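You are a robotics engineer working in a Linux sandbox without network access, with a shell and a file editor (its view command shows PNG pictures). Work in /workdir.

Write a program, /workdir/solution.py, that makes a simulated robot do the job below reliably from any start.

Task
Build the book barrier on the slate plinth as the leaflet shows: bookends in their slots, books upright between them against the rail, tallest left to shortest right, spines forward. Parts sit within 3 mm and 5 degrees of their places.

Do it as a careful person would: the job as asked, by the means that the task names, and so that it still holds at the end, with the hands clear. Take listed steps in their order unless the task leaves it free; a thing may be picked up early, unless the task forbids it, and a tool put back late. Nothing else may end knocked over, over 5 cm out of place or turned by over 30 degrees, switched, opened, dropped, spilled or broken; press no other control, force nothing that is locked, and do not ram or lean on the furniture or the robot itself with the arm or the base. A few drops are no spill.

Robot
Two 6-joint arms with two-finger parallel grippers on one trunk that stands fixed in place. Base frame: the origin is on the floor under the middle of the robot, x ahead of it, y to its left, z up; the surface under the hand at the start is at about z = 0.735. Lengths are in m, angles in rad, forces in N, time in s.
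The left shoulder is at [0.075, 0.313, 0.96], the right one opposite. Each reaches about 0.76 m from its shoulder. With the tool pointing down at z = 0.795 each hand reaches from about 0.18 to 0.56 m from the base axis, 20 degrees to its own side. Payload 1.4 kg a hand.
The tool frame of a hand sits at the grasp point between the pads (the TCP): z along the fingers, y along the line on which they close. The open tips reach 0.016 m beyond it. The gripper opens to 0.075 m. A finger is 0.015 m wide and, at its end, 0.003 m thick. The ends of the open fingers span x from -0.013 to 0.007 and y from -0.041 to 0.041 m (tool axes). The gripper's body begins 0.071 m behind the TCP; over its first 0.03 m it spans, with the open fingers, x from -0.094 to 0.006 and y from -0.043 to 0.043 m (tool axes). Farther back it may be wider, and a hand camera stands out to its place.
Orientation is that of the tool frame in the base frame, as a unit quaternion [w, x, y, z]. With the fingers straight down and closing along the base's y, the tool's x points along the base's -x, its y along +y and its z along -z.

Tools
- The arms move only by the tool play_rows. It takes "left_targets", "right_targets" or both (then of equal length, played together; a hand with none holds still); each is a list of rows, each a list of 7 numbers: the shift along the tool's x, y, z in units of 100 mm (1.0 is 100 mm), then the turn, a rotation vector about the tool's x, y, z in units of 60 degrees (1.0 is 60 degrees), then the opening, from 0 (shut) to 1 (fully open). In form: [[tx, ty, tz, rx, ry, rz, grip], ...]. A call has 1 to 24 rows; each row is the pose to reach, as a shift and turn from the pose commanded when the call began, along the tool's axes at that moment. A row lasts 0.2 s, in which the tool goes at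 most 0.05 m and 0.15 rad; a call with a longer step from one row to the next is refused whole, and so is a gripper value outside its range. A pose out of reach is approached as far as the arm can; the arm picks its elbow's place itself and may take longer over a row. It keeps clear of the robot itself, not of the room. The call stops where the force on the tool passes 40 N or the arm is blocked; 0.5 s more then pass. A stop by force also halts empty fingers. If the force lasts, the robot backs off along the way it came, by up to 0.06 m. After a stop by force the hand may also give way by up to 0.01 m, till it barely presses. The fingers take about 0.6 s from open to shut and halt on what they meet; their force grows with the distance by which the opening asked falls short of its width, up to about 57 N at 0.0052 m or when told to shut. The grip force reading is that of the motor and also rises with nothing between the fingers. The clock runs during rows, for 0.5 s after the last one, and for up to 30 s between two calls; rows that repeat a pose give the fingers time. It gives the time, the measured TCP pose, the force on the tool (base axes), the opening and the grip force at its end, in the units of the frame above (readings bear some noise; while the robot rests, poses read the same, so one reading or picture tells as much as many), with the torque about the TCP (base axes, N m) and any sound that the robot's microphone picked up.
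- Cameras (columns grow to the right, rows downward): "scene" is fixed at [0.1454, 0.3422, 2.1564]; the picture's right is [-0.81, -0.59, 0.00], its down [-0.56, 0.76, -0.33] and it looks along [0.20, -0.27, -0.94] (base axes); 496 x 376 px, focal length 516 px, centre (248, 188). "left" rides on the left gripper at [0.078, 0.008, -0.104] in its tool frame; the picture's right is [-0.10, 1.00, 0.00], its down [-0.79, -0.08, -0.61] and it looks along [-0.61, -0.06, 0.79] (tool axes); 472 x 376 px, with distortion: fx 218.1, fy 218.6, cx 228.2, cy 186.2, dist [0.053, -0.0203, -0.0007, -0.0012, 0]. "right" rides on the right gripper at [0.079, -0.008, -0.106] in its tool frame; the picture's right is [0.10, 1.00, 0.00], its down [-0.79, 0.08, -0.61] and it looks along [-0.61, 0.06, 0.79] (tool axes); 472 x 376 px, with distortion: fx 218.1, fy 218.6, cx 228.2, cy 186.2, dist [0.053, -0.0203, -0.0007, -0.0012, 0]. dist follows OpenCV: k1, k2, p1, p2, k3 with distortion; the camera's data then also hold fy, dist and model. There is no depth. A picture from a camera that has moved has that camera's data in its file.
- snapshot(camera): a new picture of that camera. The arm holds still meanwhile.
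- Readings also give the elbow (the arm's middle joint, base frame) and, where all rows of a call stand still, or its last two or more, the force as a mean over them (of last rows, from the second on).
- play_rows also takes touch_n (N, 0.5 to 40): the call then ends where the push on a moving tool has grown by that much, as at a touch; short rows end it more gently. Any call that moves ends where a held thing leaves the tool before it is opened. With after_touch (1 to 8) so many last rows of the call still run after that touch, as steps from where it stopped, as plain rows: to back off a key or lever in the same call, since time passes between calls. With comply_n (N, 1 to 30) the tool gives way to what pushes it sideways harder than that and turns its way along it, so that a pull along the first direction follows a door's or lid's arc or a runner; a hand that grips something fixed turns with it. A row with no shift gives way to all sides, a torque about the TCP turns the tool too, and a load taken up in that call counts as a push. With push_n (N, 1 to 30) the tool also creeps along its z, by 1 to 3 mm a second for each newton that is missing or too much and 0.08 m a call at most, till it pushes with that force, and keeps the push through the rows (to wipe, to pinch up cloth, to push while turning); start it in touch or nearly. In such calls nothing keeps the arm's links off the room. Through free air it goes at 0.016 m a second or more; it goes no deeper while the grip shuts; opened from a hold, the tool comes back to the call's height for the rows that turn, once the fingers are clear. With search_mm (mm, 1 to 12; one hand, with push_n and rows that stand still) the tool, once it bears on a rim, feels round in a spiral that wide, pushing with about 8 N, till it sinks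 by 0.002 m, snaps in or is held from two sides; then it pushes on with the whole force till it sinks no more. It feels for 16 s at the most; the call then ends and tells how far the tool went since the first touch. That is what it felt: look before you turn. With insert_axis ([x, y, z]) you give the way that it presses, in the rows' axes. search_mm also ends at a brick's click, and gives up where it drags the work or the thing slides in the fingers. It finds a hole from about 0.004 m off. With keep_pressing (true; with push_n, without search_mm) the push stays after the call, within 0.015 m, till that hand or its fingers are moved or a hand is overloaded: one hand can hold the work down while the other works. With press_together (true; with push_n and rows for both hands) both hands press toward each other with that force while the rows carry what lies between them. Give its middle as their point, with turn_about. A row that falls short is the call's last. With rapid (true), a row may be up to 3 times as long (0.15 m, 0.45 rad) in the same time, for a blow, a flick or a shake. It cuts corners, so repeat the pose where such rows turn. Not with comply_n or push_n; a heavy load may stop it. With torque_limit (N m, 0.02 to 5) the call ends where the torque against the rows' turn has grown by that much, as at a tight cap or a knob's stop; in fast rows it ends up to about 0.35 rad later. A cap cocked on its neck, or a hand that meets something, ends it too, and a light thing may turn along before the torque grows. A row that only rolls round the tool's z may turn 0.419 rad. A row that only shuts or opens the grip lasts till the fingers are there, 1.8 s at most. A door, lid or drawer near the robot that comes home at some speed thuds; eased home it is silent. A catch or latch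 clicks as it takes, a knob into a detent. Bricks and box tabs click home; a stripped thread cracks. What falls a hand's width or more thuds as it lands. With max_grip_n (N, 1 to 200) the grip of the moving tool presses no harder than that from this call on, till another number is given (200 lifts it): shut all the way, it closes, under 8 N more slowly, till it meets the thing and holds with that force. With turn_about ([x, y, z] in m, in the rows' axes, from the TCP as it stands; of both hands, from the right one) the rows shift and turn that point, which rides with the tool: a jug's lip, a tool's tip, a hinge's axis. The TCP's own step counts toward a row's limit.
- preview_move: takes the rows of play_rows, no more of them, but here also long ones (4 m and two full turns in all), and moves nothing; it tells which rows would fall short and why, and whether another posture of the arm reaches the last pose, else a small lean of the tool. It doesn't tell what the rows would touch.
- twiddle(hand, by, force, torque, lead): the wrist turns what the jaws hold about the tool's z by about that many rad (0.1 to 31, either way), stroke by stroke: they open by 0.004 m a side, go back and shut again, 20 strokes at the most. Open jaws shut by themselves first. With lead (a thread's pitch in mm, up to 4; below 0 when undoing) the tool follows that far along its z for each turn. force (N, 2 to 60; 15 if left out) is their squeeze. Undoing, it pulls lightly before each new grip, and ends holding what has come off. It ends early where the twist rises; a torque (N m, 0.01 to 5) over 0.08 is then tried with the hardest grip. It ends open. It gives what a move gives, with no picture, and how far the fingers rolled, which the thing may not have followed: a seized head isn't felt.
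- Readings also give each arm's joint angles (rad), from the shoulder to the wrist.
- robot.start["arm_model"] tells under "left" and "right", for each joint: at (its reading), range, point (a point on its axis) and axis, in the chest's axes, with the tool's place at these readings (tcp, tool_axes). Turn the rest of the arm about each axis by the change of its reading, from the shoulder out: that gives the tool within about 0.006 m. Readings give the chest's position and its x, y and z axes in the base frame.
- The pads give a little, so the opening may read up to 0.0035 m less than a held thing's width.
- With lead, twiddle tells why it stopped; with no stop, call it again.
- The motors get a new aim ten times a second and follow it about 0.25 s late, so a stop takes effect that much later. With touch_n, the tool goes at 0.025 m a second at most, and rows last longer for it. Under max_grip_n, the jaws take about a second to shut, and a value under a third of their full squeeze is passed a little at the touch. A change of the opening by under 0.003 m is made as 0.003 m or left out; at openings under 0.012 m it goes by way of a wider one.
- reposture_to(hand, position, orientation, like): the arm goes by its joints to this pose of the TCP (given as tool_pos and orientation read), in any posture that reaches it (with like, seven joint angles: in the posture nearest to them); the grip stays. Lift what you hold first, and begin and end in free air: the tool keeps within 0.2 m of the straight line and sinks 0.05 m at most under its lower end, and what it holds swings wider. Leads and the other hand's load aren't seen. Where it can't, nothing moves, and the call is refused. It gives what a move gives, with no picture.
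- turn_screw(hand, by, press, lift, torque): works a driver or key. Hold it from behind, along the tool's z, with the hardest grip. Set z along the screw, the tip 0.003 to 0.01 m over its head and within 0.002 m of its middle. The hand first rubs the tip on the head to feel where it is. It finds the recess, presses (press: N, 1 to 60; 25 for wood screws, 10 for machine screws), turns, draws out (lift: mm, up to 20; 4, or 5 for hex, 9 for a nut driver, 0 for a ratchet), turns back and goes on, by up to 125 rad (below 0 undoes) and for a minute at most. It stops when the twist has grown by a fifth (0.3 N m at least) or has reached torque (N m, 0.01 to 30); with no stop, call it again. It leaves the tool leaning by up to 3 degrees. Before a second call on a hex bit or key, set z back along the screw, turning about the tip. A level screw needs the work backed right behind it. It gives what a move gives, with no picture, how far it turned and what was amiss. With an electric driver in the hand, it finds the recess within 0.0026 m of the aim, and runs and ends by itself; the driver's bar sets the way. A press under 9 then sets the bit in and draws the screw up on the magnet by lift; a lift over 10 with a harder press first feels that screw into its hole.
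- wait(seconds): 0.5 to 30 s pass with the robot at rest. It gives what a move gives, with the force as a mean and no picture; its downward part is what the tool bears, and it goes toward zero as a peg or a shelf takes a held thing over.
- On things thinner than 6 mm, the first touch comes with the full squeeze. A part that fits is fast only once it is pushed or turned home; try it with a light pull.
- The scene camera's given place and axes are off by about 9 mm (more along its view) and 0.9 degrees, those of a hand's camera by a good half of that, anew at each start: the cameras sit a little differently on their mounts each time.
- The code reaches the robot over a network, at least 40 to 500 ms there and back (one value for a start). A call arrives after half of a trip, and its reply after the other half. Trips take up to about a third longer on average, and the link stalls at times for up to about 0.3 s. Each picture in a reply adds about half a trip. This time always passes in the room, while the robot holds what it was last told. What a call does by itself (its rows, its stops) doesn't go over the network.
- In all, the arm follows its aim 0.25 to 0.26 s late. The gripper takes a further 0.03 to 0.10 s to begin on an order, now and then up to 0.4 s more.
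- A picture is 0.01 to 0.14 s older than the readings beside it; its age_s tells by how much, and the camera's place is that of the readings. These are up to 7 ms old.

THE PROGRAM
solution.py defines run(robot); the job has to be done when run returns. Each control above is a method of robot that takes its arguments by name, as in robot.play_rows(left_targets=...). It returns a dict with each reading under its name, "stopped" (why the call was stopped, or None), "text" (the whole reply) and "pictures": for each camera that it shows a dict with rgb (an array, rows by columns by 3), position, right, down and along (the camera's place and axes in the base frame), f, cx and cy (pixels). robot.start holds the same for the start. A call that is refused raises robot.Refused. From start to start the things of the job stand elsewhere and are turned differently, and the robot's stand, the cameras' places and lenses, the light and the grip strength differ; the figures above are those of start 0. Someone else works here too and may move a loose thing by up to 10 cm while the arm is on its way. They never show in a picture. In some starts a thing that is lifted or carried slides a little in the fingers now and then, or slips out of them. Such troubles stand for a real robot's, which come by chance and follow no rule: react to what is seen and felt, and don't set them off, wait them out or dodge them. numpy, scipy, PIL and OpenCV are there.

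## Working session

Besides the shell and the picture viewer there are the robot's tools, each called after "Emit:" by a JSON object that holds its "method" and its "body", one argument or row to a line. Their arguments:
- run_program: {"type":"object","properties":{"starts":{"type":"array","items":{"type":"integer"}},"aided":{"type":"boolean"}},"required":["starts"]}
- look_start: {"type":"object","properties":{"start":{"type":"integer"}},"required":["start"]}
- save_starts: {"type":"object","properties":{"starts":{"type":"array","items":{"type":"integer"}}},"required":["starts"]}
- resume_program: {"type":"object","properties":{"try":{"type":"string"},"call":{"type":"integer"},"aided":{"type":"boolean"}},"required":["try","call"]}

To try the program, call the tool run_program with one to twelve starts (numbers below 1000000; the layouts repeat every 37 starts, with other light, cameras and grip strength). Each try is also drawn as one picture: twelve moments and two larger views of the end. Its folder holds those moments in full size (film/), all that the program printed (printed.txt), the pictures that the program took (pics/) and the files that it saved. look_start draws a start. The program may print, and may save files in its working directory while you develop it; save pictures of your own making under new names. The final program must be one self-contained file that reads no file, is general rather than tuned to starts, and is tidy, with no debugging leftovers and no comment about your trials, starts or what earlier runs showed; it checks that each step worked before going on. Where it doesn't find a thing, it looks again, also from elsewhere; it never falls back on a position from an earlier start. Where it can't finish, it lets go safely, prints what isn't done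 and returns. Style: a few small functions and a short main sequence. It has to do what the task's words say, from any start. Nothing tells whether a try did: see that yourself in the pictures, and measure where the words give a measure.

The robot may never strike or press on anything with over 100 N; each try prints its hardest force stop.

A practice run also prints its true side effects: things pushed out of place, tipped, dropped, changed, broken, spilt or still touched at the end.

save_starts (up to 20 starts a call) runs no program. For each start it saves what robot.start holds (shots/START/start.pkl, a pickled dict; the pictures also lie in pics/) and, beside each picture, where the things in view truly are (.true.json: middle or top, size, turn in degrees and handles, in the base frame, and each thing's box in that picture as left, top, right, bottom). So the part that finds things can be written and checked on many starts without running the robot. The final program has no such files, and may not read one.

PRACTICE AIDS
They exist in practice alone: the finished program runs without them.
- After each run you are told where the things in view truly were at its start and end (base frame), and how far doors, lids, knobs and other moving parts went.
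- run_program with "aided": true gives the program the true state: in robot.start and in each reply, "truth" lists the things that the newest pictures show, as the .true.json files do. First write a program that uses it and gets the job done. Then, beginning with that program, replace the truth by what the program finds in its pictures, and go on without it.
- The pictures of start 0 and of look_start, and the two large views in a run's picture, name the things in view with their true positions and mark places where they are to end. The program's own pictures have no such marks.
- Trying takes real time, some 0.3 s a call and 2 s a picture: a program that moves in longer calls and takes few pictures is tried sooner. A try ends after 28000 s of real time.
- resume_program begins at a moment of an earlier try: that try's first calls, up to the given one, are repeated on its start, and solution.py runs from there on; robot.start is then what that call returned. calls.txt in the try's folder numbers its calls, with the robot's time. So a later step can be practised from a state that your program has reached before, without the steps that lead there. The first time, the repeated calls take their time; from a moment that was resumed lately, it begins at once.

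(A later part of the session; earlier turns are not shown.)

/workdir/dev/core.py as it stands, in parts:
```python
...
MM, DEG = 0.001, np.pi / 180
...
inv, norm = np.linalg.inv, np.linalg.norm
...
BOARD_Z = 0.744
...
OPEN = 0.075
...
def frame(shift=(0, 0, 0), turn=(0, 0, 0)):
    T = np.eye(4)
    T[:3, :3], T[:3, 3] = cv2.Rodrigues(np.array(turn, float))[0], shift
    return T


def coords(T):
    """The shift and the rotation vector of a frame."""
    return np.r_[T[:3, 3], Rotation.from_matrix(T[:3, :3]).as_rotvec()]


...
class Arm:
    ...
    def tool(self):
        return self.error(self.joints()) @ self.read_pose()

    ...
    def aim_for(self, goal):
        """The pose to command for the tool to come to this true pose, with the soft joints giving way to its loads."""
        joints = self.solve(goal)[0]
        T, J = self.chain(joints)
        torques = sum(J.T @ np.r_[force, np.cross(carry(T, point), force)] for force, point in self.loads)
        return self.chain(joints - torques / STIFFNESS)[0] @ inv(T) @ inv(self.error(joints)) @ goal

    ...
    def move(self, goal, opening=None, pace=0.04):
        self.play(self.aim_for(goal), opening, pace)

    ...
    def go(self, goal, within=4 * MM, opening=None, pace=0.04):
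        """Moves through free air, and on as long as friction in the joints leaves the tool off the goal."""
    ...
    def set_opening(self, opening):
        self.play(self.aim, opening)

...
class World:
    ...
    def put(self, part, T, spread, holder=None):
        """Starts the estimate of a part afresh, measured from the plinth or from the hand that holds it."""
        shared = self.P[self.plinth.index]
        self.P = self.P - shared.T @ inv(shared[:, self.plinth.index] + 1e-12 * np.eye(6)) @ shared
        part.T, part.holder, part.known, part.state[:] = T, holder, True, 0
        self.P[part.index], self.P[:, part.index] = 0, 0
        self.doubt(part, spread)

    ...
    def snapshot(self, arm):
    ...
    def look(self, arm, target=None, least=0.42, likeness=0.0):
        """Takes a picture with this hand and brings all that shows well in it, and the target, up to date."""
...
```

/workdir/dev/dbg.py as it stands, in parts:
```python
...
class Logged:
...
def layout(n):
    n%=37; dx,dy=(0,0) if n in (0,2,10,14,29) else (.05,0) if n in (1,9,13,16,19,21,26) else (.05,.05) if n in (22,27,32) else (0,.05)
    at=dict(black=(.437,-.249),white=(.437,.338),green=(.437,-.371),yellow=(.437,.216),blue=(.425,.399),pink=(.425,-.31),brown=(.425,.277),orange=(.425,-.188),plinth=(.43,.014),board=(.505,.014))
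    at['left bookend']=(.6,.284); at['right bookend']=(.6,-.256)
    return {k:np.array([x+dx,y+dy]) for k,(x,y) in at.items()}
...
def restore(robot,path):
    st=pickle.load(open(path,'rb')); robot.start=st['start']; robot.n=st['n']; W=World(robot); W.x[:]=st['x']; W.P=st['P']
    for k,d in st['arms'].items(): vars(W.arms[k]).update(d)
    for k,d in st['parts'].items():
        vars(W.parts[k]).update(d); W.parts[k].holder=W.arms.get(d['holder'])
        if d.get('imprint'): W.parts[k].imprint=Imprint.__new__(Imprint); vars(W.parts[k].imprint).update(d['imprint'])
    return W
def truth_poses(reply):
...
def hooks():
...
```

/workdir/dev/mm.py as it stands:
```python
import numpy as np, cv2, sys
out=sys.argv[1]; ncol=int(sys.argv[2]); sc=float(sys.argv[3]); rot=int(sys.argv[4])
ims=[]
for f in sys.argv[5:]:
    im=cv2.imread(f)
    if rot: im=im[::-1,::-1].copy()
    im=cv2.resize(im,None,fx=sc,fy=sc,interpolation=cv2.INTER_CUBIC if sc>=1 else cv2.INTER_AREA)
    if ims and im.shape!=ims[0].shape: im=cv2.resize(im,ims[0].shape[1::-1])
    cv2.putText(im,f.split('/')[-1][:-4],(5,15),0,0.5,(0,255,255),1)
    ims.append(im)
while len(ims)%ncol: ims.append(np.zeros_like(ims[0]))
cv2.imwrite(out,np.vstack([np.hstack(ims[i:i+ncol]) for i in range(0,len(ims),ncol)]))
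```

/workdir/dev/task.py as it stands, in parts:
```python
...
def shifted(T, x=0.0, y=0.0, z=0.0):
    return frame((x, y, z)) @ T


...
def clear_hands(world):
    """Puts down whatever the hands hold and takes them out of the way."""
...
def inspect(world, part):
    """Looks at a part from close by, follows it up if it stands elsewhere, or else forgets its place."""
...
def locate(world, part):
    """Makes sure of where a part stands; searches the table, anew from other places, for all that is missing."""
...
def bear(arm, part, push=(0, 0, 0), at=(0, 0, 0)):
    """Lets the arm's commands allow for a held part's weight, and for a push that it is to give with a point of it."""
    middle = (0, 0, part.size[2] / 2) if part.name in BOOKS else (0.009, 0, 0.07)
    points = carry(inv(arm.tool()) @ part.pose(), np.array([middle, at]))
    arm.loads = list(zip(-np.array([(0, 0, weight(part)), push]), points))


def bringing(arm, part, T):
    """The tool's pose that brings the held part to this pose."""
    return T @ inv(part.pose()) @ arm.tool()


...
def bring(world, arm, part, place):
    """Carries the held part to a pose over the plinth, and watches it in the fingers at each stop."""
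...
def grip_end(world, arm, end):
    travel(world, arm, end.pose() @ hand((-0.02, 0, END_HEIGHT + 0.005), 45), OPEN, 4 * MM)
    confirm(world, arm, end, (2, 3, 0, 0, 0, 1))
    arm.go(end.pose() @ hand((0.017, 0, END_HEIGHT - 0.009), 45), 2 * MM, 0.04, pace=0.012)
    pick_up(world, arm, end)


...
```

Emit:
{"method": "run_program", "body": {
  "starts": [0,2,3,4,5,6,7,8,10,11,14,15],
  "aided": true
}}

```text
start 0: the program ran to its end; ended at 274 s after 265 calls; force stops 0; side effects: none; picture: runs/031_start0/film.png
truly, at the start (base frame, m): granite bookend middle [0.6, 0.284, 0.826], turned -90.0 degrees; granite bookend middle [0.6, -0.256, 0.826], turned -90.0 degrees; black pocket book middle [0.437, -0.249, 0.837], turned -90.0 degrees; white pocket book middle [0.437, 0.338, 0.833], turned -90.0 degrees; green pocket book middle [0.437, -0.371, 0.829], turned -90.0 degrees; yellow pocket book middle [0.437, 0.216, 0.825], turned -90.0 degrees; blue pocket book middle [0.425, 0.399, 0.821], turned -90.0 degrees; pink pocket book middle [0.425, -0.31, 0.817], turned -90.0 degrees; brown pocket book middle [0.425, 0.277, 0.813], turned -90.0 degrees; orange pocket book middle [0.425, -0.188, 0.809], turned -90.0 degrees
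truly, at the end (base frame, m): granite bookend middle [0.604, 0.171, 0.826], turned -90.0 degrees; granite bookend middle [0.6, -0.256, 0.826], turned -90.0 degrees; black pocket book middle [0.437, -0.249, 0.837], turned -90.0 degrees; white pocket book middle [0.437, 0.338, 0.833], turned -90.0 degrees; green pocket book middle [0.437, -0.371, 0.829], turned -90.0 degrees; yellow pocket book middle [0.437, 0.216, 0.825], turned -90.0 degrees; blue pocket book middle [0.425, 0.399, 0.821], turned -90.0 degrees; pink pocket book middle [0.425, -0.31, 0.817], turned -90.0 degrees; brown pocket book middle [0.425, 0.277, 0.813], turned -90.0 degrees; orange pocket book middle [0.425, -0.188, 0.809], turned -90.0 degrees; green project board middle [0.505, 0.014, 0.745], turned -90.0 degrees; slate plinth middle [0.43, 0.014, 0.77], turned -90.0 degrees; book barrier leaflet middle [0.822, 0.026, 0.868], turned -95.0 degrees
truly, parts that move: brown shipping box left bottom flap turns from 90 (shut) to 0 (open) degrees: 0 at the start, 0 to 0 on the way, 0 at the end
DROP 0.012 5 0.0 0.05 foot 7 -> ([-9.0, 0.0], -90.0, 0)
DROP 0.025 5 0.0 0.05 foot 20 -> ([-10.0, 1.0], -90.0, 0)
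DROP 0.05 0 0.0 0.0195 foot 47 -> ([-5.0, 0.0], -90.0, 0)
DROP 0.05 0 0.006 0.0195 foot 49 -> ([0.0, -27.0], -90.0, 0)
DROP 0.05 5 0.006 0.0195 foot 48 -> ([-11.0, -19.0], -89.0, 0)
DROP 0.012 0 0.006 0.05 foot 7 -> ([0.0, -19.0], -90.0, 0)
DROP 0.05 0 0.006 0.0195 foot 47 -> ([0.0, -20.0], -90.0, 0)
DROP 0.012 5 0.006 0.05 foot 7 -> ([-12.0, -19.0], -91.0, 0)
DROP 0.012 0 0.0 0.0195 foot 6 -> ([-2.0, 0.0], -90.0, 0)

start 2: the program ran to its end; ended at 125 s after 101 calls; force stops 0; side effects: none; picture: runs/031_start2/film.png
truly, at the start (base frame, m): granite bookend middle [0.6, 0.284, 0.826], turned -90.0 degrees; granite bookend middle [0.6, -0.256, 0.826], turned -90.0 degrees; black pocket book middle [0.437, -0.249, 0.837], turned -90.0 degrees; white pocket book middle [0.437, 0.338, 0.833], turned -90.0 degrees; green pocket book middle [0.437, -0.371, 0.829], turned -90.0 degrees; yellow pocket book middle [0.437, 0.216, 0.825], turned -90.0 degrees; blue pocket book middle [0.425, 0.399, 0.821], turned -90.0 degrees; pink pocket book middle [0.425, -0.31, 0.817], turned -90.0 degrees; brown pocket book middle [0.425, 0.277, 0.813], turned -90.0 degrees; orange pocket book middle [0.425, -0.188, 0.809], turned -90.0 degrees
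truly, at the end (base frame, m): granite bookend middle [0.606, 0.146, 0.826], turned -90.0 degrees; granite bookend middle [0.6, -0.256, 0.826], turned -90.0 degrees; black pocket book middle [0.437, -0.249, 0.837], turned -90.0 degrees; white pocket book middle [0.437, 0.338, 0.833], turned -90.0 degrees; green pocket book middle [0.437, -0.371, 0.829], turned -90.0 degrees; blue pocket book middle [0.425, 0.399, 0.821], turned -90.0 degrees; pink pocket book middle [0.425, -0.31, 0.817], turned -90.0 degrees; brown pocket book middle [0.425, 0.277, 0.813], turned -90.0 degrees; orange pocket book middle [0.425, -0.188, 0.809], turned -90.0 degrees; book barrier leaflet middle [0.804, 0.131, 0.868], turned -93.0 degrees; green project board middle [0.505, 0.014, 0.745], turned -90.0 degrees; slate plinth middle [0.43, 0.014, 0.77], turned -90.0 degrees
truly, parts that move: brown shipping box left bottom flap turns from 90 (shut) to 0 (open) degrees: 0 at the start, 0 to 0 on the way, 0 at the end; brown shipping box front bottom flap turns from 90 (shut) to 0 (open) degrees: 0 at the start, 0 to 0 on the way, 0 at the end
DROP 0.05 0 0.006 0.0195 foot 44 -> ([2.0, -21.0], -90.0, 0)
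DROP 0.012 0 0.006 0.0195 foot 8 -> ([-3.0, -19.0], -90.0, 0)
DROP 0.05 5 0.006 0.05 foot 49 -> ([-11.0, -24.0], -90.0, 0)
trouble the left arm cannot reach

start 3: the program ran to its end; ended at 235 s after 153 calls; force stops 0; side effects: none; picture: runs/031_start3/film.png
truly, at the start (base frame, m): granite bookend middle [0.6, 0.334, 0.826], turned -90.0 degrees; granite bookend middle [0.6, -0.206, 0.826], turned -90.0 degrees; black pocket book middle [0.437, -0.199, 0.837], turned -90.0 degrees; white pocket book middle [0.437, 0.388, 0.833], turned -90.0 degrees; green pocket book middle [0.437, -0.321, 0.829], turned -90.0 degrees; yellow pocket book middle [0.437, 0.266, 0.825], turned -90.0 degrees; blue pocket book middle [0.425, 0.449, 0.821], turned -90.0 degrees; pink pocket book middle [0.425, -0.26, 0.817], turned -90.0 degrees; brown pocket book middle [0.425, 0.327, 0.813], turned -90.0 degrees; orange pocket book middle [0.425, -0.138, 0.809], turned -90.0 degrees
truly, at the end (base frame, m): granite bookend middle [0.587, 0.205, 0.826], turned -90.0 degrees; granite bookend middle [0.6, -0.206, 0.826], turned -90.0 degrees; black pocket book middle [0.437, -0.199, 0.837], turned -90.0 degrees; white pocket book middle [0.437, 0.388, 0.833], turned -90.0 degrees; green pocket book middle [0.437, -0.321, 0.829], turned -90.0 degrees; yellow pocket book middle [0.437, 0.266, 0.825], turned -90.0 degrees; blue pocket book middle [0.425, 0.449, 0.821], turned -90.0 degrees; pink pocket book middle [0.425, -0.26, 0.817], turned -90.0 degrees; brown pocket book middle [0.425, 0.327, 0.813], turned -90.0 degrees; orange pocket book middle [0.425, -0.138, 0.809], turned -90.0 degrees; green project board middle [0.505, 0.064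, 0.745], turned -90.0 degrees; book barrier leaflet middle [0.786, 0.009, 0.868], turned -90.0 degrees; slate plinth middle [0.43, 0.064, 0.77], turned -90.0 degrees
truly, parts that move: brown shipping box left bottom flap turns from 90 (shut) to 0 (open) degrees: 0 at the start, 0 to 0 on the way, 0 at the end; brown shipping box front bottom flap turns from 90 (shut) to 0 (open) degrees: 0 at the start, 0 to 0 on the way, 0 at the end
DROP 0.05 5 0.0 0.05 foot 48 -> ([-13.0, 0.0], -91.0, 0)
DROP 0.025 5 0.006 0.0195 foot 22 -> ([-9.0, -19.0], -90.0, 0)
DROP 0.025 5 0.006 0.0195 foot 21 -> ([-10.0, -19.0], -90.0, 0)
DROP 0.012 5 0.006 0.0195 foot 8 -> ([-9.0, -17.0], -90.0, 0)
DROP 0.05 0 0.006 0.05 foot 47 -> ([0.0, -19.0], -90.0, 0)
trouble stopped in row 8 (left hand): the held thing left the tool; the commanded pose is now the measured one

start 4: the program ran to its end; ended at 325 s after 252 calls; force stops 0; side effects: none; picture: runs/031_start4/film.png
truly, at the start (base frame, m): granite bookend middle [0.6, 0.334, 0.826], turned -90.0 degrees; granite bookend middle [0.6, -0.206, 0.826], turned -90.0 degrees; black pocket book middle [0.437, -0.199, 0.837], turned -90.0 degrees; white pocket book middle [0.437, 0.388, 0.833], turned -90.0 degrees; green pocket book middle [0.437, -0.321, 0.829], turned -90.0 degrees; yellow pocket book middle [0.437, 0.266, 0.825], turned -90.0 degrees; blue pocket book middle [0.425, 0.449, 0.821], turned -90.0 degrees; pink pocket book middle [0.425, -0.26, 0.817], turned -90.0 degrees; brown pocket book middle [0.425, 0.327, 0.813], turned -90.0 degrees; orange pocket book middle [0.425, -0.138, 0.809], turned -90.0 degrees; slate plinth middle [0.43, 0.064, 0.77], turned -90.0 degrees; green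 project board middle [0.505, 0.064, 0.745], turned -90.0 degrees; old mobile phone middle [0.376, 0.209, 0.619], turned 0.0 degrees; small brown board middle [0.458, 0.299, 0.604], turned 0.0 degrees; brown shipping box back bottom flap middle [0.361, -0.241, 0.612], turned to 0.0 degrees (shut 90.0, open 0.0)
truly, at the end (base frame, m): granite bookend middle [0.609, 0.222, 0.826], turned -90.0 degrees; granite bookend middle [0.6, -0.206, 0.826], turned -90.0 degrees; black pocket book middle [0.437, -0.199, 0.837], turned -90.0 degrees; white pocket book middle [0.437, 0.388, 0.833], turned -90.0 degrees; green pocket book middle [0.437, -0.321, 0.829], turned -90.0 degrees; yellow pocket book middle [0.437, 0.266, 0.825], turned -90.0 degrees; blue pocket book middle [0.425, 0.449, 0.821], turned -90.0 degrees; pink pocket book middle [0.425, -0.26, 0.817], turned -90.0 degrees; brown pocket book middle [0.425, 0.327, 0.813], turned -90.0 degrees; orange pocket book middle [0.425, -0.138, 0.809], turned -90.0 degrees; green project board middle [0.505, 0.064, 0.745], turned -90.0 degrees; slate plinth middle [0.43, 0.064, 0.77], turned -90.0 degrees; book barrier leaflet middle [0.838, 0.015, 0.868], turned -92.0 degrees; brown shipping box back bottom flap middle [0.361, -0.241, 0.612], turned to 0.0 degrees (shut 90.0, open 0.0); old mobile phone middle [0.376, 0.209, 0.619], turned 0.0 degrees; small brown board middle [0.458, 0.299, 0.604], turned 0.0 degrees
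truly, parts that move: brown shipping box back bottom flap turns from 90 (shut) to 0 (open) degrees: 0 at the start, 0 to 0 on the way, 0 at the end; brown shipping box left bottom flap turns from 90 (shut) to 0 (open) degrees: 0 at the start, 0 to 0 on the way, 0 at the end
DROP 0.025 5 0.0 0.0195 foot 20 -> ([-14.0, -1.0], -90.0, 0)
DROP 0.05 0 0.0 0.05 foot 45 -> ([-2.0, 1.0], -90.0, 0)
DROP 0.025 0 0.006 0.05 foot 21 -> ([1.0, -22.0], -90.0, 0)
DROP 0.05 0 0.0 0.05 foot 47 -> ([-7.0, 2.0], -90.0, 0)
DROP 0.012 0 0.0 0.0195 foot 8 -> ([-2.0, 1.0], -90.0, 0)
DROP 0.012 5 0.0 0.0195 foot 9 -> ([-12.0, 0.0], -90.0, 0)
DROP 0.025 0 0.006 0.0195 foot 23 -> ([-5.0, -19.0], -90.0, 0)
DROP 0.05 5 0.0 0.05 foot 46 -> ([-15.0, 2.0], -89.0, 0)
DROP 0.012 0 0.0 0.05 foot 9 -> ([-3.0, 0.0], -90.0, 0)

start 5: the program ran to its end; ended at 370 s after 260 calls; force stops 0; side effects: none; picture: runs/031_start5/film.png
truly, at the start (base frame, m): granite bookend middle [0.6, 0.334, 0.826], turned -90.0 degrees; granite bookend middle [0.6, -0.206, 0.826], turned -90.0 degrees; black pocket book middle [0.437, -0.199, 0.837], turned -90.0 degrees; white pocket book middle [0.437, 0.388, 0.833], turned -90.0 degrees; green pocket book middle [0.437, -0.321, 0.829], turned -90.0 degrees; yellow pocket book middle [0.437, 0.266, 0.825], turned -90.0 degrees; blue pocket book middle [0.425, 0.449, 0.821], turned -90.0 degrees; pink pocket book middle [0.425, -0.26, 0.817], turned -90.0 degrees; brown pocket book middle [0.425, 0.327, 0.813], turned -90.0 degrees; orange pocket book middle [0.425, -0.138, 0.809], turned -90.0 degrees; brown shipping box back bottom flap middle [0.361, -0.241, 0.612], turned to 0.0 degrees (shut 90.0, open 0.0); label feeder middle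 [0.458, 0.41, 0.646], turned 0.0 degrees
truly, at the end (base frame, m): granite bookend middle [0.609, 0.201, 0.826], turned -90.0 degrees; granite bookend middle [0.6, -0.206, 0.826], turned -90.0 degrees; black pocket book middle [0.437, -0.199, 0.837], turned -90.0 degrees; white pocket book middle [0.437, 0.388, 0.833], turned -90.0 degrees; green pocket book middle [0.437, -0.321, 0.829], turned -90.0 degrees; yellow pocket book middle [0.437, 0.266, 0.825], turned -90.0 degrees; blue pocket book middle [0.425, 0.449, 0.821], turned -90.0 degrees; pink pocket book middle [0.425, -0.26, 0.817], turned -90.0 degrees; brown pocket book middle [0.425, 0.327, 0.813], turned -90.0 degrees; orange pocket book middle [0.425, -0.138, 0.809], turned -90.0 degrees; green project board middle [0.505, 0.064, 0.745], turned -90.0 degrees; slate plinth middle [0.43, 0.064, 0.77], turned -90.0 degrees; book barrier leaflet middle [0.831, 0.0, 0.868], turned -89.0 degrees; old remote control middle [0.453, 0.209, 0.619], turned 0.0 degrees; old mobile phone middle [0.376, 0.209, 0.619], turned 0.0 degrees; small brown board middle [0.458, 0.299, 0.604], turned 0.0 degrees
truly, parts that move: brown shipping box back bottom flap turns from 90 (shut) to 0 (open) degrees: 0 at the start, 0 to 0 on the way, 0 at the end; brown shipping box left bottom flap turns from 90 (shut) to 0 (open) degrees: 0 at the start, 0 to 0 on the way, 0 at the end
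DROP 0.025 0 0.0 0.05 foot 19 -> ([-1.0, -1.0], -90.0, 0)
DROP 0.012 5 0.0 0.05 foot 11 -> ([-8.0, 0.0], -90.0, 0)
DROP 0.025 0 0.006 0.05 foot 19 -> ([2.0, -21.0], -90.0, 0)
DROP 0.012 0 0.006 0.0195 foot 10 -> ([1.0, -20.0], -90.0, 0)
DROP 0.012 5 0.0 0.05 foot 8 -> ([-10.0, -1.0], -90.0, 0)
DROP 0.012 5 0.0 0.0195 foot 8 -> ([-9.0, 0.0], -90.0, 0)
DROP 0.05 5 0.006 0.05 foot 49 -> ([-10.0, -21.0], -90.0, 0)
DROP 0.05 0 0.0 0.0195 foot 46 -> ([1.0, 0.0], -90.0, 0)
DROP 0.05 0 0.006 0.05 foot 49 -> ([2.0, -25.0], -90.0, 0)

start 6: the program ran to its end; ended at 279 s after 264 calls; force stops 0; side effects: none; picture: runs/031_start6/film.png
truly, at the start (base frame, m): granite bookend middle [0.6, 0.334, 0.826], turned -90.0 degrees; granite bookend middle [0.6, -0.206, 0.826], turned -90.0 degrees; black pocket book middle [0.437, -0.199, 0.837], turned -90.0 degrees; white pocket book middle [0.437, 0.388, 0.833], turned -90.0 degrees; green pocket book middle [0.437, -0.321, 0.829], turned -90.0 degrees; yellow pocket book middle [0.437, 0.266, 0.825], turned -90.0 degrees; blue pocket book middle [0.425, 0.449, 0.821], turned -90.0 degrees; pink pocket book middle [0.425, -0.26, 0.817], turned -90.0 degrees; brown pocket book middle [0.425, 0.327, 0.813], turned -90.0 degrees; orange pocket book middle [0.425, -0.138, 0.809], turned -90.0 degrees
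truly, at the end (base frame, m): granite bookend middle [0.6, 0.222, 0.826], turned -90.0 degrees; granite bookend middle [0.6, -0.206, 0.826], turned -90.0 degrees; black pocket book middle [0.437, -0.199, 0.837], turned -90.0 degrees; white pocket book middle [0.437, 0.388, 0.833], turned -90.0 degrees; green pocket book middle [0.437, -0.321, 0.829], turned -90.0 degrees; yellow pocket book middle [0.437, 0.266, 0.825], turned -90.0 degrees; blue pocket book middle [0.425, 0.449, 0.821], turned -90.0 degrees; pink pocket book middle [0.425, -0.26, 0.817], turned -90.0 degrees; brown pocket book middle [0.425, 0.327, 0.813], turned -90.0 degrees; orange pocket book middle [0.425, -0.138, 0.809], turned -90.0 degrees; green project board middle [0.505, 0.064, 0.745], turned -90.0 degrees; slate plinth middle [0.43, 0.064, 0.77], turned -90.0 degrees; book barrier leaflet middle [0.82, 0.145, 0.868], turned -94.0 degrees; old mobile phone middle [0.376, 0.209, 0.619], turned 0.0 degrees; small brown board middle [0.458, 0.299, 0.604], turned 0.0 degrees; brown shipping box left bottom flap middle [0.365, -0.036, 0.609], turned to 0.0 degrees (shut 90.0, open 0.0)
truly, parts that move: brown shipping box left bottom flap turns from 90 (shut) to 0 (open) degrees: 0 at the start, 0 to 0 on the way, 0 at the end; brown shipping box front bottom flap turns from 90 (shut) to 0 (open) degrees: 0 at the start, 0 to 0 on the way, 0 at the end
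DROP 0.025 5 0.0 0.0195 foot 20 -> ([-11.0, -1.0], -91.0, 0)
DROP 0.012 5 0.0 0.0195 foot 11 -> ([-11.0, 0.0], -90.0, 0)
DROP 0.012 5 0.0 0.05 foot 10 -> ([-12.0, 0.0], -90.0, 0)
DROP 0.012 5 0.006 0.0195 foot 8 -> ([-9.0, -18.0], -90.0, 0)
DROP 0.05 5 0.006 0.05 foot 48 -> ([-12.0, -19.0], -90.0, 0)
DROP 0.05 0 0.0 0.0195 foot 45 -> ([-5.0, 0.0], -90.0, 0)
DROP 0.05 5 0.006 0.05 foot 47 -> ([-12.0, -21.0], -90.0, 0)
DROP 0.012 5 0.006 0.0195 foot 11 -> ([-7.0, -18.0], -90.0, 0)
DROP 0.05 0 0.0 0.0195 foot 46 -> ([-5.0, 1.0], -90.0, 0)

start 7: the program ran to its end; ended at 367 s after 245 calls; force stops 0; side effects: none; picture: runs/031_start7/film.png
truly, at the start (base frame, m): granite bookend middle [0.6, 0.334, 0.826], turned -90.0 degrees; granite bookend middle [0.6, -0.206, 0.826], turned -90.0 degrees; black pocket book middle [0.437, -0.199, 0.837], turned -90.0 degrees; white pocket book middle [0.437, 0.388, 0.833], turned -90.0 degrees; green pocket book middle [0.437, -0.321, 0.829], turned -90.0 degrees; yellow pocket book middle [0.437, 0.266, 0.825], turned -90.0 degrees; blue pocket book middle [0.425, 0.449, 0.821], turned -90.0 degrees; pink pocket book middle [0.425, -0.26, 0.817], turned -90.0 degrees; brown pocket book middle [0.425, 0.327, 0.813], turned -90.0 degrees; orange pocket book middle [0.425, -0.138, 0.809], turned -90.0 degrees
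truly, at the end (base frame, m): granite bookend middle [0.609, 0.206, 0.826], turned -90.0 degrees; granite bookend middle [0.6, -0.206, 0.826], turned -90.0 degrees; black pocket book middle [0.437, -0.199, 0.837], turned -90.0 degrees; white pocket book middle [0.437, 0.388, 0.833], turned -90.0 degrees; green pocket book middle [0.437, -0.321, 0.829], turned -90.0 degrees; yellow pocket book middle [0.437, 0.266, 0.825], turned -90.0 degrees; blue pocket book middle [0.425, 0.449, 0.821], turned -90.0 degrees; pink pocket book middle [0.425, -0.26, 0.817], turned -90.0 degrees; brown pocket book middle [0.425, 0.327, 0.813], turned -90.0 degrees; orange pocket book middle [0.425, -0.138, 0.809], turned -90.0 degrees; green project board middle [0.505, 0.064, 0.745], turned -90.0 degrees; slate plinth middle [0.43, 0.064, 0.77], turned -90.0 degrees; book barrier leaflet middle [0.782, 0.154, 0.868], turned -88.0 degrees
truly, parts that move: brown shipping box left bottom flap turns from 90 (shut) to 0 (open) degrees: 0 at the start, 0 to 0 on the way, 0 at the end; brown shipping box front bottom flap turns from 90 (shut) to 0 (open) degrees: 0 at the start, 0 to 0 on the way, 0 at the end
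DROP 0.012 5 0.006 0.0195 foot 8 -> ([-9.0, -22.0], -90.0, 0)
DROP 0.012 5 0.006 0.0195 foot 10 -> ([-8.0, -20.0], -90.0, 0)
DROP 0.012 5 0.006 0.05 foot 12 -> ([-8.0, -19.0], -91.0, 0)
DROP 0.025 0 0.006 0.0195 foot 23 -> ([0.0, -20.0], -90.0, 0)
DROP 0.025 0 0.0 0.05 foot 22 -> ([-2.0, 0.0], -90.0, 0)
DROP 0.012 0 0.006 0.05 foot 9 -> ([2.0, -19.0], -90.0, 0)
DROP 0.025 5 0.0 0.0195 foot 24 -> ([-9.0, 0.0], -90.0, 0)
DROP 0.05 5 0.006 0.05 foot 50 -> ([-13.0, -22.0], -90.0, 0)
DROP 0.012 0 0.006 0.0195 foot 11 -> ([-1.0, -16.0], -90.0, 0)

start 8: the program ran to its end; ended at 275 s after 248 calls; force stops 0; side effects: none; picture: runs/031_start8/film.png
truly, at the start (base frame, m): granite bookend middle [0.6, 0.334, 0.826], turned -90.0 degrees; granite bookend middle [0.6, -0.206, 0.826], turned -90.0 degrees; black pocket book middle [0.437, -0.199, 0.837], turned -90.0 degrees; white pocket book middle [0.437, 0.388, 0.833], turned -90.0 degrees; green pocket book middle [0.437, -0.321, 0.829], turned -90.0 degrees; yellow pocket book middle [0.437, 0.266, 0.825], turned -90.0 degrees; blue pocket book middle [0.425, 0.449, 0.821], turned -90.0 degrees; pink pocket book middle [0.425, -0.26, 0.817], turned -90.0 degrees; brown pocket book middle [0.425, 0.327, 0.813], turned -90.0 degrees; orange pocket book middle [0.425, -0.138, 0.809], turned -90.0 degrees; brown shipping box back bottom flap middle [0.361, -0.241, 0.612], turned to 0.0 degrees (shut 90.0, open 0.0)
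truly, at the end (base frame, m): granite bookend middle [0.609, 0.107, 0.753], turned 6.0 degrees; granite bookend middle [0.6, -0.206, 0.826], turned -90.0 degrees; black pocket book middle [0.437, -0.199, 0.837], turned -90.0 degrees; white pocket book middle [0.437, 0.388, 0.833], turned -90.0 degrees; green pocket book middle [0.437, -0.321, 0.829], turned -90.0 degrees; yellow pocket book middle [0.437, 0.266, 0.825], turned -90.0 degrees; blue pocket book middle [0.425, 0.449, 0.821], turned -90.0 degrees; pink pocket book middle [0.425, -0.26, 0.817], turned -90.0 degrees; brown pocket book middle [0.425, 0.327, 0.813], turned -90.0 degrees; orange pocket book middle [0.425, -0.138, 0.809], turned -90.0 degrees; book barrier leaflet middle [0.818, 0.113, 0.868], turned -92.0 degrees; green project board middle [0.505, 0.064, 0.745], turned -90.0 degrees; slate plinth middle [0.43, 0.064, 0.77], turned -90.0 degrees; brown shipping box left bottom flap middle [0.365, -0.036, 0.609], turned to 0.0 degrees (shut 90.0, open 0.0); brown shipping box left wall middle [0.455, -0.036, 0.609], turned to 2.0 degrees (shut 90.0, open 0.0); small brown board middle [0.458, 0.299, 0.604], turned 0.0 degrees
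truly, parts that move: brown shipping box back bottom flap turns from 90 (shut) to 0 (open) degrees: 0 at the start, 0 to 0 on the way, 0 at the end; brown shipping box left bottom flap turns from 90 (shut) to 0 (open) degrees: 0 at the start, 0 to 0 on the way, 0 at the end; brown shipping box left wall turns from 90 (shut) to 0 (open) degrees: 2 at the start, 2 to 2 on the way, 2 at the end
DROP 0.012 5 0.006 0.05 foot 6 -> ([-10.0, -19.0], -90.0, 0)
DROP 0.012 0 0.0 0.0195 foot 6 -> ([2.0, 0.0], -90.0, 0)
DROP 0.05 5 0.0 0.0195 foot 47 -> ([-12.0, 0.0], -90.0, 0)
DROP 0.05 5 0.0 0.05 foot 46 -> ([-13.0, -1.0], -91.0, 0)
DROP 0.05 0 0.006 0.0195 foot 45 -> ([1.0, -21.0], -90.0, 0)
DROP 0.05 5 0.0 0.05 foot 46 -> ([-12.0, -1.0], -91.0, 0)
DROP 0.012 5 0.0 0.05 foot 11 -> ([-10.0, -1.0], -90.0, 0)
DROP 0.025 5 0.006 0.0195 foot 21 -> ([-4.0, -23.0], -91.0, 0)
trouble stopped in row 3 (left hand): the held thing left the tool; the commanded pose is now the measured one

start 10: the program ran to its end; ended at 80 s after 64 calls; force stops 0; side effects: none; picture: runs/031_start10/film.png
truly, at the start (base frame, m): granite bookend middle [0.6, 0.284, 0.826], turned -90.0 degrees; granite bookend middle [0.6, -0.256, 0.826], turned -90.0 degrees; black pocket book middle [0.437, -0.249, 0.837], turned -90.0 degrees; white pocket book middle [0.437, 0.338, 0.833], turned -90.0 degrees; green pocket book middle [0.437, -0.371, 0.829], turned -90.0 degrees; yellow pocket book middle [0.437, 0.216, 0.825], turned -90.0 degrees; blue pocket book middle [0.425, 0.399, 0.821], turned -90.0 degrees; pink pocket book middle [0.425, -0.31, 0.817], turned -90.0 degrees; brown pocket book middle [0.425, 0.277, 0.813], turned -90.0 degrees; orange pocket book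 middle [0.425, -0.188, 0.809], turned -90.0 degrees
truly, at the end (base frame, m): granite bookend middle [0.59, 0.176, 0.827], turned -90.0 degrees; granite bookend middle [0.6, -0.256, 0.826], turned -90.0 degrees; black pocket book middle [0.437, -0.249, 0.837], turned -90.0 degrees; white pocket book middle [0.437, 0.338, 0.833], turned -90.0 degrees; green pocket book middle [0.437, -0.371, 0.829], turned -90.0 degrees; yellow pocket book middle [0.437, 0.216, 0.825], turned -90.0 degrees; blue pocket book middle [0.425, 0.399, 0.821], turned -90.0 degrees; pink pocket book middle [0.425, -0.31, 0.817], turned -90.0 degrees; brown pocket book middle [0.425, 0.277, 0.813], turned -90.0 degrees; orange pocket book middle [0.425, -0.188, 0.809], turned -90.0 degrees; book barrier leaflet middle [0.809, 0.054, 0.868], turned -94.0 degrees; green project board middle [0.505, 0.014, 0.745], turned -90.0 degrees; slate plinth middle [0.43, 0.014, 0.77], turned -90.0 degrees; brown shipping box front bottom flap middle [0.361, -0.121, 0.602], turned to 0.0 degrees (shut 90.0, open 0.0); brown shipping box left bottom flap middle [0.365, -0.086, 0.609], turned to 0.0 degrees (shut 90.0, open 0.0); small brown board middle [0.458, 0.249, 0.604], turned 0.0 degrees
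truly, parts that move: brown shipping box left bottom flap turns from 90 (shut) to 0 (open) degrees: 0 at the start, 0 to 0 on the way, 0 at the end; brown shipping box left wall turns from 90 (shut) to 0 (open) degrees: 2 at the start, 2 to 2 on the way, 2 at the end; brown shipping box front bottom flap turns from 90 (shut) to 0 (open) degrees: 0 at the start, 0 to 0 on the way, 0 at the end
DROP 0.05 5 0.0 0.05 foot 41 -> ([-12.0, 0.0], -90.0, 0)
trouble stopped in row 8 (left hand): the held thing left the tool; the commanded pose is now the measured one

start 11: the program ran to its end; ended at 300 s after 250 calls; force stops 0; side effects: none; picture: runs/031_start11/film.png
truly, at the start (base frame, m): granite bookend middle [0.6, 0.334, 0.826], turned -90.0 degrees; granite bookend middle [0.6, -0.206, 0.826], turned -90.0 degrees; black pocket book middle [0.437, -0.199, 0.837], turned -90.0 degrees; white pocket book middle [0.437, 0.388, 0.833], turned -90.0 degrees; green pocket book middle [0.437, -0.321, 0.829], turned -90.0 degrees; yellow pocket book middle [0.437, 0.266, 0.825], turned -90.0 degrees; blue pocket book middle [0.425, 0.449, 0.821], turned -90.0 degrees; pink pocket book middle [0.425, -0.26, 0.817], turned -90.0 degrees; brown pocket book middle [0.425, 0.327, 0.813], turned -90.0 degrees; orange pocket book middle [0.425, -0.138, 0.809], turned -90.0 degrees; slate plinth middle [0.43, 0.064, 0.77], turned -90.0 degrees; green project board middle [0.505, 0.064, 0.745], turned -90.0 degrees; old mobile phone middle [0.376, 0.209, 0.619], turned 0.0 degrees; small brown board middle [0.458, 0.299, 0.604], turned 0.0 degrees
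truly, at the end (base frame, m): granite bookend middle [0.605, 0.201, 0.826], turned -89.0 degrees; granite bookend middle [0.6, -0.206, 0.826], turned -90.0 degrees; black pocket book middle [0.437, -0.199, 0.837], turned -90.0 degrees; white pocket book middle [0.437, 0.388, 0.833], turned -90.0 degrees; green pocket book middle [0.437, -0.321, 0.829], turned -90.0 degrees; yellow pocket book middle [0.437, 0.266, 0.825], turned -90.0 degrees; blue pocket book middle [0.425, 0.449, 0.821], turned -90.0 degrees; pink pocket book middle [0.425, -0.26, 0.817], turned -90.0 degrees; brown pocket book middle [0.425, 0.327, 0.813], turned -90.0 degrees; orange pocket book middle [0.425, -0.138, 0.809], turned -90.0 degrees; green project board middle [0.505, 0.064, 0.745], turned -90.0 degrees; slate plinth middle [0.43, 0.064, 0.77], turned -90.0 degrees; book barrier leaflet middle [0.809, 0.177, 0.868], turned -89.0 degrees; old mobile phone middle [0.376, 0.209, 0.619], turned 0.0 degrees; small brown board middle [0.458, 0.299, 0.604], turned 0.0 degrees
DROP 0.025 5 0.006 0.0195 foot 20 -> ([-11.0, -28.0], -91.0, 0)
DROP 0.012 0 0.006 0.0195 foot 7 -> ([0.0, -18.0], -90.0, 0)
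DROP 0.025 0 0.006 0.05 foot 24 -> ([0.0, -21.0], -90.0, 0)
DROP 0.025 5 0.0 0.05 foot 21 -> ([-10.0, -1.0], -91.0, 0)
DROP 0.05 5 0.006 0.0195 foot 50 -> ([-12.0, -19.0], -90.0, 0)
DROP 0.05 5 0.006 0.05 foot 45 -> ([-11.0, -21.0], -90.0, 0)
DROP 0.05 0 0.0 0.05 foot 47 -> ([-3.0, 0.0], -90.0, 0)
DROP 0.012 5 0.006 0.05 foot 8 -> ([-9.0, -20.0], -90.0, 0)
DROP 0.025 5 0.006 0.05 foot 24 -> ([-11.0, -22.0], -89.0, 0)

start 14: the program ran to its end; ended at 75 s after 49 calls; force stops 0; side effects: bb wedge0 is still touched; picture: runs/031_start14/film.png
truly, at the start (base frame, m): granite bookend middle [0.6, 0.284, 0.826], turned -90.0 degrees; granite bookend middle [0.6, -0.256, 0.826], turned -90.0 degrees; black pocket book middle [0.437, -0.249, 0.837], turned -90.0 degrees; white pocket book middle [0.437, 0.338, 0.833], turned -90.0 degrees; green pocket book middle [0.437, -0.371, 0.829], turned -90.0 degrees; yellow pocket book middle [0.437, 0.216, 0.825], turned -90.0 degrees; blue pocket book middle [0.425, 0.399, 0.821], turned -90.0 degrees; pink pocket book middle [0.425, -0.31, 0.817], turned -90.0 degrees; brown pocket book middle [0.425, 0.277, 0.813], turned -90.0 degrees; orange pocket book middle [0.425, -0.188, 0.809], turned -90.0 degrees
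truly, at the end (base frame, m): granite bookend middle [0.609, 0.176, 0.882], turned -90.0 degrees; granite bookend middle [0.6, -0.256, 0.826], turned -90.0 degrees; black pocket book middle [0.437, -0.249, 0.837], turned -90.0 degrees; white pocket book middle [0.437, 0.338, 0.833], turned -90.0 degrees; green pocket book middle [0.437, -0.371, 0.829], turned -90.0 degrees; yellow pocket book middle [0.437, 0.216, 0.825], turned -90.0 degrees; blue pocket book middle [0.425, 0.399, 0.821], turned -90.0 degrees; pink pocket book middle [0.425, -0.31, 0.817], turned -90.0 degrees; brown pocket book middle [0.425, 0.277, 0.813], turned -90.0 degrees; orange pocket book middle [0.425, -0.188, 0.809], turned -90.0 degrees; book barrier leaflet middle [0.826, 0.092, 0.868], turned -89.0 degrees; green project board middle [0.505, 0.014, 0.745], turned -90.0 degrees; slate plinth middle [0.43, 0.014, 0.77], turned -90.0 degrees
truly, parts that move: brown shipping box left bottom flap turns from 90 (shut) to 0 (open) degrees: 0 at the start, 0 to 0 on the way, 0 at the end
trouble the left arm is held back

start 15: the program ran to its end; ended at 149 s after 112 calls; force stops 0; side effects: none; picture: runs/031_start15/film.png
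truly, at the start (base frame, m): granite bookend middle [0.6, 0.334, 0.826], turned -90.0 degrees; granite bookend middle [0.6, -0.206, 0.826], turned -90.0 degrees; black pocket book middle [0.437, -0.199, 0.837], turned -90.0 degrees; white pocket book middle [0.437, 0.388, 0.833], turned -90.0 degrees; green pocket book middle [0.437, -0.321, 0.829], turned -90.0 degrees; yellow pocket book middle [0.437, 0.266, 0.825], turned -90.0 degrees; blue pocket book middle [0.425, 0.449, 0.821], turned -90.0 degrees; pink pocket book middle [0.425, -0.26, 0.817], turned -90.0 degrees; brown pocket book middle [0.425, 0.327, 0.813], turned -90.0 degrees; orange pocket book middle [0.425, -0.138, 0.809], turned -90.0 degrees
truly, at the end (base frame, m): granite bookend middle [0.591, 0.205, 0.826], turned -91.0 degrees; granite bookend middle [0.6, -0.206, 0.826], turned -90.0 degrees; black pocket book middle [0.437, -0.199, 0.837], turned -90.0 degrees; white pocket book middle [0.437, 0.388, 0.833], turned -90.0 degrees; green pocket book middle [0.437, -0.321, 0.829], turned -90.0 degrees; yellow pocket book middle [0.437, 0.266, 0.825], turned -90.0 degrees; blue pocket book middle [0.425, 0.449, 0.821], turned -90.0 degrees; pink pocket book middle [0.425, -0.26, 0.817], turned -90.0 degrees; brown pocket book middle [0.425, 0.327, 0.813], turned -90.0 degrees; orange pocket book middle [0.425, -0.138, 0.809], turned -90.0 degrees; book barrier leaflet middle [0.821, 0.091, 0.868], turned -96.0 degrees; green project board middle [0.505, 0.064, 0.745], turned -90.0 degrees; slate plinth middle [0.43, 0.064, 0.77], turned -90.0 degrees
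truly, parts that move: brown shipping box left bottom flap turns from 90 (shut) to 0 (open) degrees: 0 at the start, 0 to 0 on the way, 0 at the end; brown shipping box front bottom flap turns from 90 (shut) to 0 (open) degrees: 0 at the start, 0 to 0 on the way, 0 at the end
DROP 0.05 0 0.0 0.0195 foot 44 -> ([-6.0, -1.0], -91.0, 0)
DROP 0.025 0 0.006 0.05 foot 23 -> ([-3.0, -21.0], -90.0, 0)
DROP 0.025 5 0.006 0.05 foot 24 -> ([-10.0, -19.0], -90.0, 0)
trouble stopped in row 8 (left hand): the held thing left the tool; the commanded pose is now the measured one
```

```bash
cd /workdir; python dev/mm.py /tmp/a.png 2 1.6 1 runs/030_start53/pics/{560,564}_right.png; tail -12 runs/031_start8/notes.txt | cut -c1-190; tail -6 runs/031_start14/notes.txt | cut -c1-190; for s in 3 10 15; do grep -B3 "left the tool" runs/031_start$s/notes.txt | head -4 | cut -c1-150; done
```

```text
#245 look left placed=False lefd:71/0.80/0.89?
      off left bookend [184.3  17.1  -9.7  -0.1  -0.2  -0.4]
      left bookend: est [179.2 136.6  83.8] rot [-0.1 -0.2 -0.4]  true [178. 136.  82.] yaw -1.0 tilt 0  diff [1.2 0.6 1.8]
#246 l at [621.  198.3 915.6] err [ 4.3 -0.7 -1.8] [-0.1 -0.7 -0. ] F [-1.7  0.6 -1.5] g 0.019
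      imprint 0.68 SLID [ -7.1  -0.  -13.9   0.    1.7  -0. ]
#247 look left placed=False lefd:72/0.84/0.87?
      off left bookend [183.8  16.4  -8.6  -0.3   0.6  -0.7]
      left bookend: est [179.9 136.2  84.9] rot [-0.3  0.6 -0.7]  true [179. 135.  83.] yaw -1.0 tilt 0  diff [0.9 1.2 1.9]
>> bring left bookend
#248 l at [640.2 196.3 984.4] err [19.1 -1.9 43.9] [-1.6 -8.1  0.2] F [-1.6 -0.3 -0.8] g 0.0 stopped in row 3 (left hand): the held thing left the tool; the commanded pose is now the measure
!! bring stopped in row 3 (left hand): the held thing left the tool; the commanded pose is now the measured one
PRINT trouble stopped in row 3 (left hand): the held thing left the tool; the commanded pose is now the measured one
#46 look left placed=False lefd:72/0.96/0.80?
      left bookend: est [183.8 160.3 123. ] rot [-0.1  4.8 -0.1]  true [178. 161. 116.] yaw -1.0 tilt 6  diff [ 5.8 -0.7  7. ]
#47 l at [626.2 171.8 939.3] err [ -6.9   2.2 -12.6] [ 0.6  2.2 -0.1] F [ 6.  -1.2 -5.5] g 0.0178
#48 l at [629.3 170.6 946.1] err [-3.8  1.  -5.7] [ 0.3  1.5 -0.1] F [ 1.6 -1.1 -5.4] g 0.0178
#49 l at [639.8 168.8 979.1] err [ 6.7 -0.8 27.3] [-0.6 -4.   0.1] F [-2.4  0.4 -5.5] g 0.0178
PRINT trouble the left arm is held back
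#152 look left placed=False lefd:69/0.95/0.86?
      off left bookend [170.7  21.5 -10.5  -0.    0.   -0.3]
      left bookend: est [165.9 141.   83. ] rot [-0.   0.  -0.3]  true [163. 139.  82.] yaw 0.0 tilt 0  diff [2.9 2.  1. ]
#153 l at [627.3 209.3 946. ] err [12.3 -1.3 27.5] [-0.9 -5.1  0.2] F [-1.9  0.6 -1.3] g 0.0 stopped in row 8 (left hand): the held thing left the too
#62 l at [612.1 178.8 900.8]  F [-0.2 -0.8  0.2] g 0.0178
#63 look left placed=False lefd:68/0.96/0.89?
      left bookend: est [172.1 160.9  83.5] rot [-0.1 -0.1  0.4]  true [170. 160.  82.] yaw 0.0 tilt 0  diff [2.1 0.9 1.5]
#64 l at [627.5 175.  953.3] err [15.3 -3.9 36.1] [-1.5 -5.5  0.1] F [ 1.5 -0.8  0.7] g 0.0 stopped in row 8 (left hand): the held thing left the tool
#111 look left placed=False lefd:72/0.87/0.92?
      off left bookend [173.7  22.3 -10.5  -0.   -0.2  -0.3]
      left bookend: est [168.7 141.8  83. ] rot [-0.  -0.2 -0.3]  true [166. 140.  83.] yaw 0.0 tilt 0  diff [ 2.7  1.8 -0. ]
#112 l at [629.6 204.  944.1] err [15.6 -2.3 27.1] [-0.8 -5.2  0.3] F [-1.8  0.3 -0.4] g 0.0 stopped in row 8 (left hand): the held thing left the too
```

View /tmp/a.png

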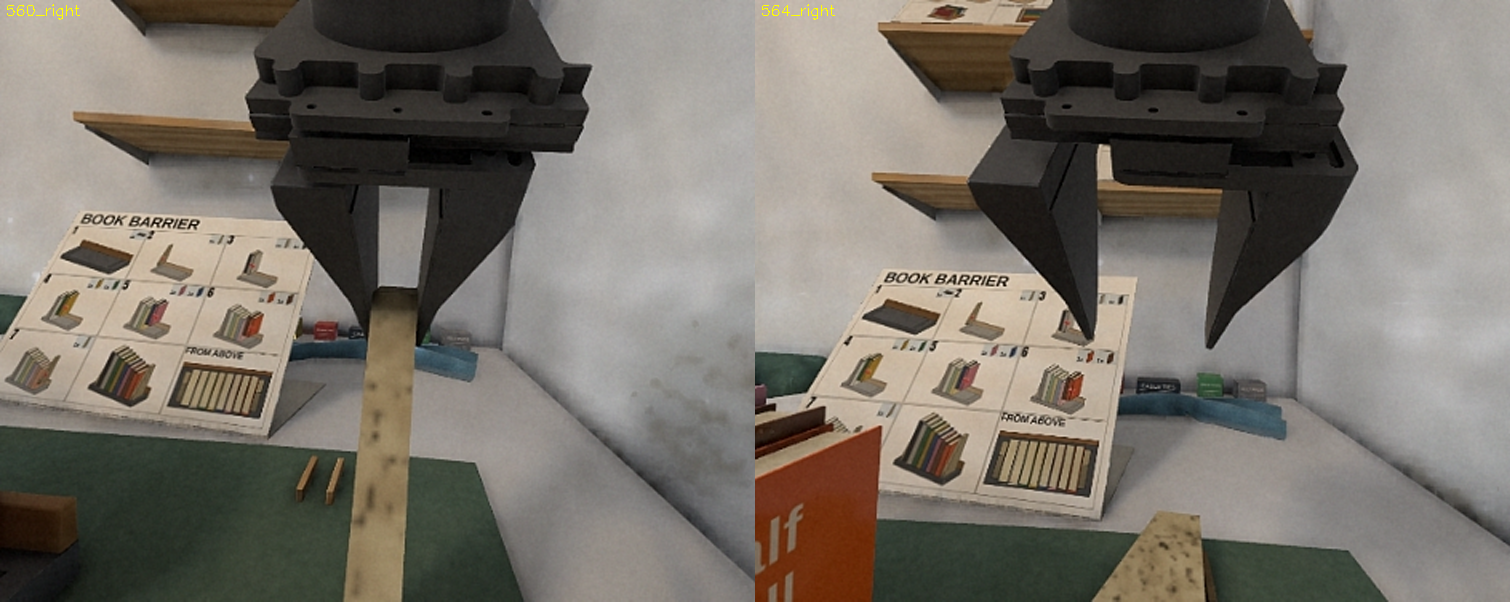

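```bash
cd /workdir; cat > dev/x2.py <<'E'
def run(robot):
    hooks(); robot=Logged(robot); W=restore(robot,'/workdir/runs/029_start53/ck_orange.pkl')
    for a in W.arms.values(): a.reply=robot.robot.start
    robot.last=robot.robot.start
    arm,end=W.arms['right'],W.parts['right bookend']
    clear_hands(W); locate(W,end)
    P=W.plinth.pose(); o=layout(53)['plinth']
    for h,pitch,pace,to in CONDS:
        try:
            grip_end(W,arm,end)
            pose=lambda y,h:frame((0,y,h+0.045*abs(np.sin(pitch*DEG))),(0,pitch*DEG,0))
            bring(W,arm,end,pose(-0.28,0.03))
            bear(arm,end); arm.go(bringing(arm,end,P@pose(-0.28,h)),0.003); W.look(arm)
            t0=truth_poses(robot.last)['right bookend']
            count=10
            aim=arm.aim_for(bringing(arm,end,P@pose(-0.28+pace*count,h)))
            way=coords(inv(arm.aim)@aim)
            rows=[[*(10*s[:3]).tolist(),*(s[3:]/(60*DEG)).tolist(),0.0 if i<count-6 else to/OPEN] for i,s in enumerate(np.linspace(0*way,way,count+1)[1:])]
            arm.reply=robot.play_rows(right_targets=rows); arm.aim=aim; arm.opening=to
            arm.loads=[]; arm.set_opening(0.05); robot.snapshot(camera='right')
            t=truth_poses(robot.last).get('right bookend')
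            print('DROP',h,pitch,pace,to,'foot',round(1000*(t0['foot_top_z'][0]-.744)),'->',t and (np.round(1000*(np.array(t['centre'])-t0['centre']))[:2].tolist(),t['yaw'],t['tilt']))
            if not t or t['tilt']>20: return
            W.put(end,frame((*(np.array(t['centre'][:2])-o+P[:2,3]),BOARD_Z),(0,0,((t['yaw']+180)%180-90)*DEG)),(3,3,0,0,0,3))
            arm.move(shifted(arm.tool(),z=0.02)); inspect(W,end)
        except Trouble as t:
            print('trouble',t); clear_hands(W); locate(W,end)
E
mk(){ { cat dev/core.py dev/task.py; echo; cat dev/dbg.py; echo "CONDS=$1"; cat dev/x2.py; } > solution.py; }; mk "[(0.025,5,0,0.05),(0.025,0,0,0.05),(0.05,5,0,0.05),(0.05,0,0,0.05),(0.025,5,0,0.0195),(0.025,5,0.006,0.0195),(0.05,5,0.006,0.0195),(0.025,0,0,0.0195),(0.012,0,0.006,0.0195),(0.025,0,0.006,0.0195),(0.05,0,0.006,0.0195),(0.025,0,0.006,0.0195),(0.025,5,0.014,0.0195),(0.05,0,0.014,0.05),(0.025,0,0.014,0.0195),(0.012,0,0.014,0.0195)]"
```

```text
(no output)
```

Emit:
{"method": "resume_program", "body": {
  "try": "029_start53",
  "call": 488,
  "aided": true
}}

```text
start 53: the program ran to its end; ended at 803 s after 49 calls; force stops 0; side effects: none; picture: runs/032_start53/film.png
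truly, at the start (base frame, m): granite bookend middle [0.65, 0.284, 0.826], turned -90.0 degrees; granite bookend middle [0.65, -0.256, 0.826], turned -90.0 degrees; black pocket book middle [0.487, -0.249, 0.837], turned -90.0 degrees; white pocket book middle [0.487, 0.338, 0.833], turned -90.0 degrees; green pocket book middle [0.487, -0.371, 0.829], turned -90.0 degrees; yellow pocket book middle [0.487, 0.216, 0.825], turned -90.0 degrees; blue pocket book middle [0.475, 0.399, 0.821], turned -90.0 degrees; pink pocket book middle [0.475, -0.31, 0.817], turned -90.0 degrees; brown pocket book middle [0.475, 0.277, 0.813], turned -90.0 degrees; orange pocket book middle [0.475, -0.188, 0.809], turned -90.0 degrees; brown shipping box back bottom flap middle [0.411, -0.291, 0.612], turned to 0.0 degrees (shut 90.0, open 0.0)
truly, at the end (base frame, m): granite bookend middle [0.475, 0.134, 0.837], turned -90.0 degrees; granite bookend middle [0.598, -0.264, 0.798], turned -89.0 degrees; black pocket book middle [0.478, 0.109, 0.861], turned -90.0 degrees; white pocket book middle [0.478, 0.079, 0.857], turned -90.0 degrees; green pocket book middle [0.478, 0.052, 0.853], turned -90.0 degrees; yellow pocket book middle [0.478, 0.025, 0.849], turned -90.0 degrees; blue pocket book middle [0.478, -0.003, 0.845], turned -90.0 degrees; brown pocket book middle [0.478, -0.056, 0.837], turned -90.0 degrees; orange pocket book middle [0.478, -0.083, 0.833], turned -90.0 degrees; slate plinth middle [0.48, 0.014, 0.77], turned -90.0 degrees; green project board middle [0.555, 0.014, 0.745], turned -90.0 degrees
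truly, parts that move: brown shipping box back bottom flap turns from 90 (shut) to 0 (open) degrees: 0 at the start, 0 to 0 on the way, 0 at the end
DROP 0.025 5 0 0.05 foot 24 -> ([-6.0, -1.0], -90.0, 0)
DROP 0.025 0 0 0.05 foot 24 -> ([115.0, 1.0], -89.0, 83)
```

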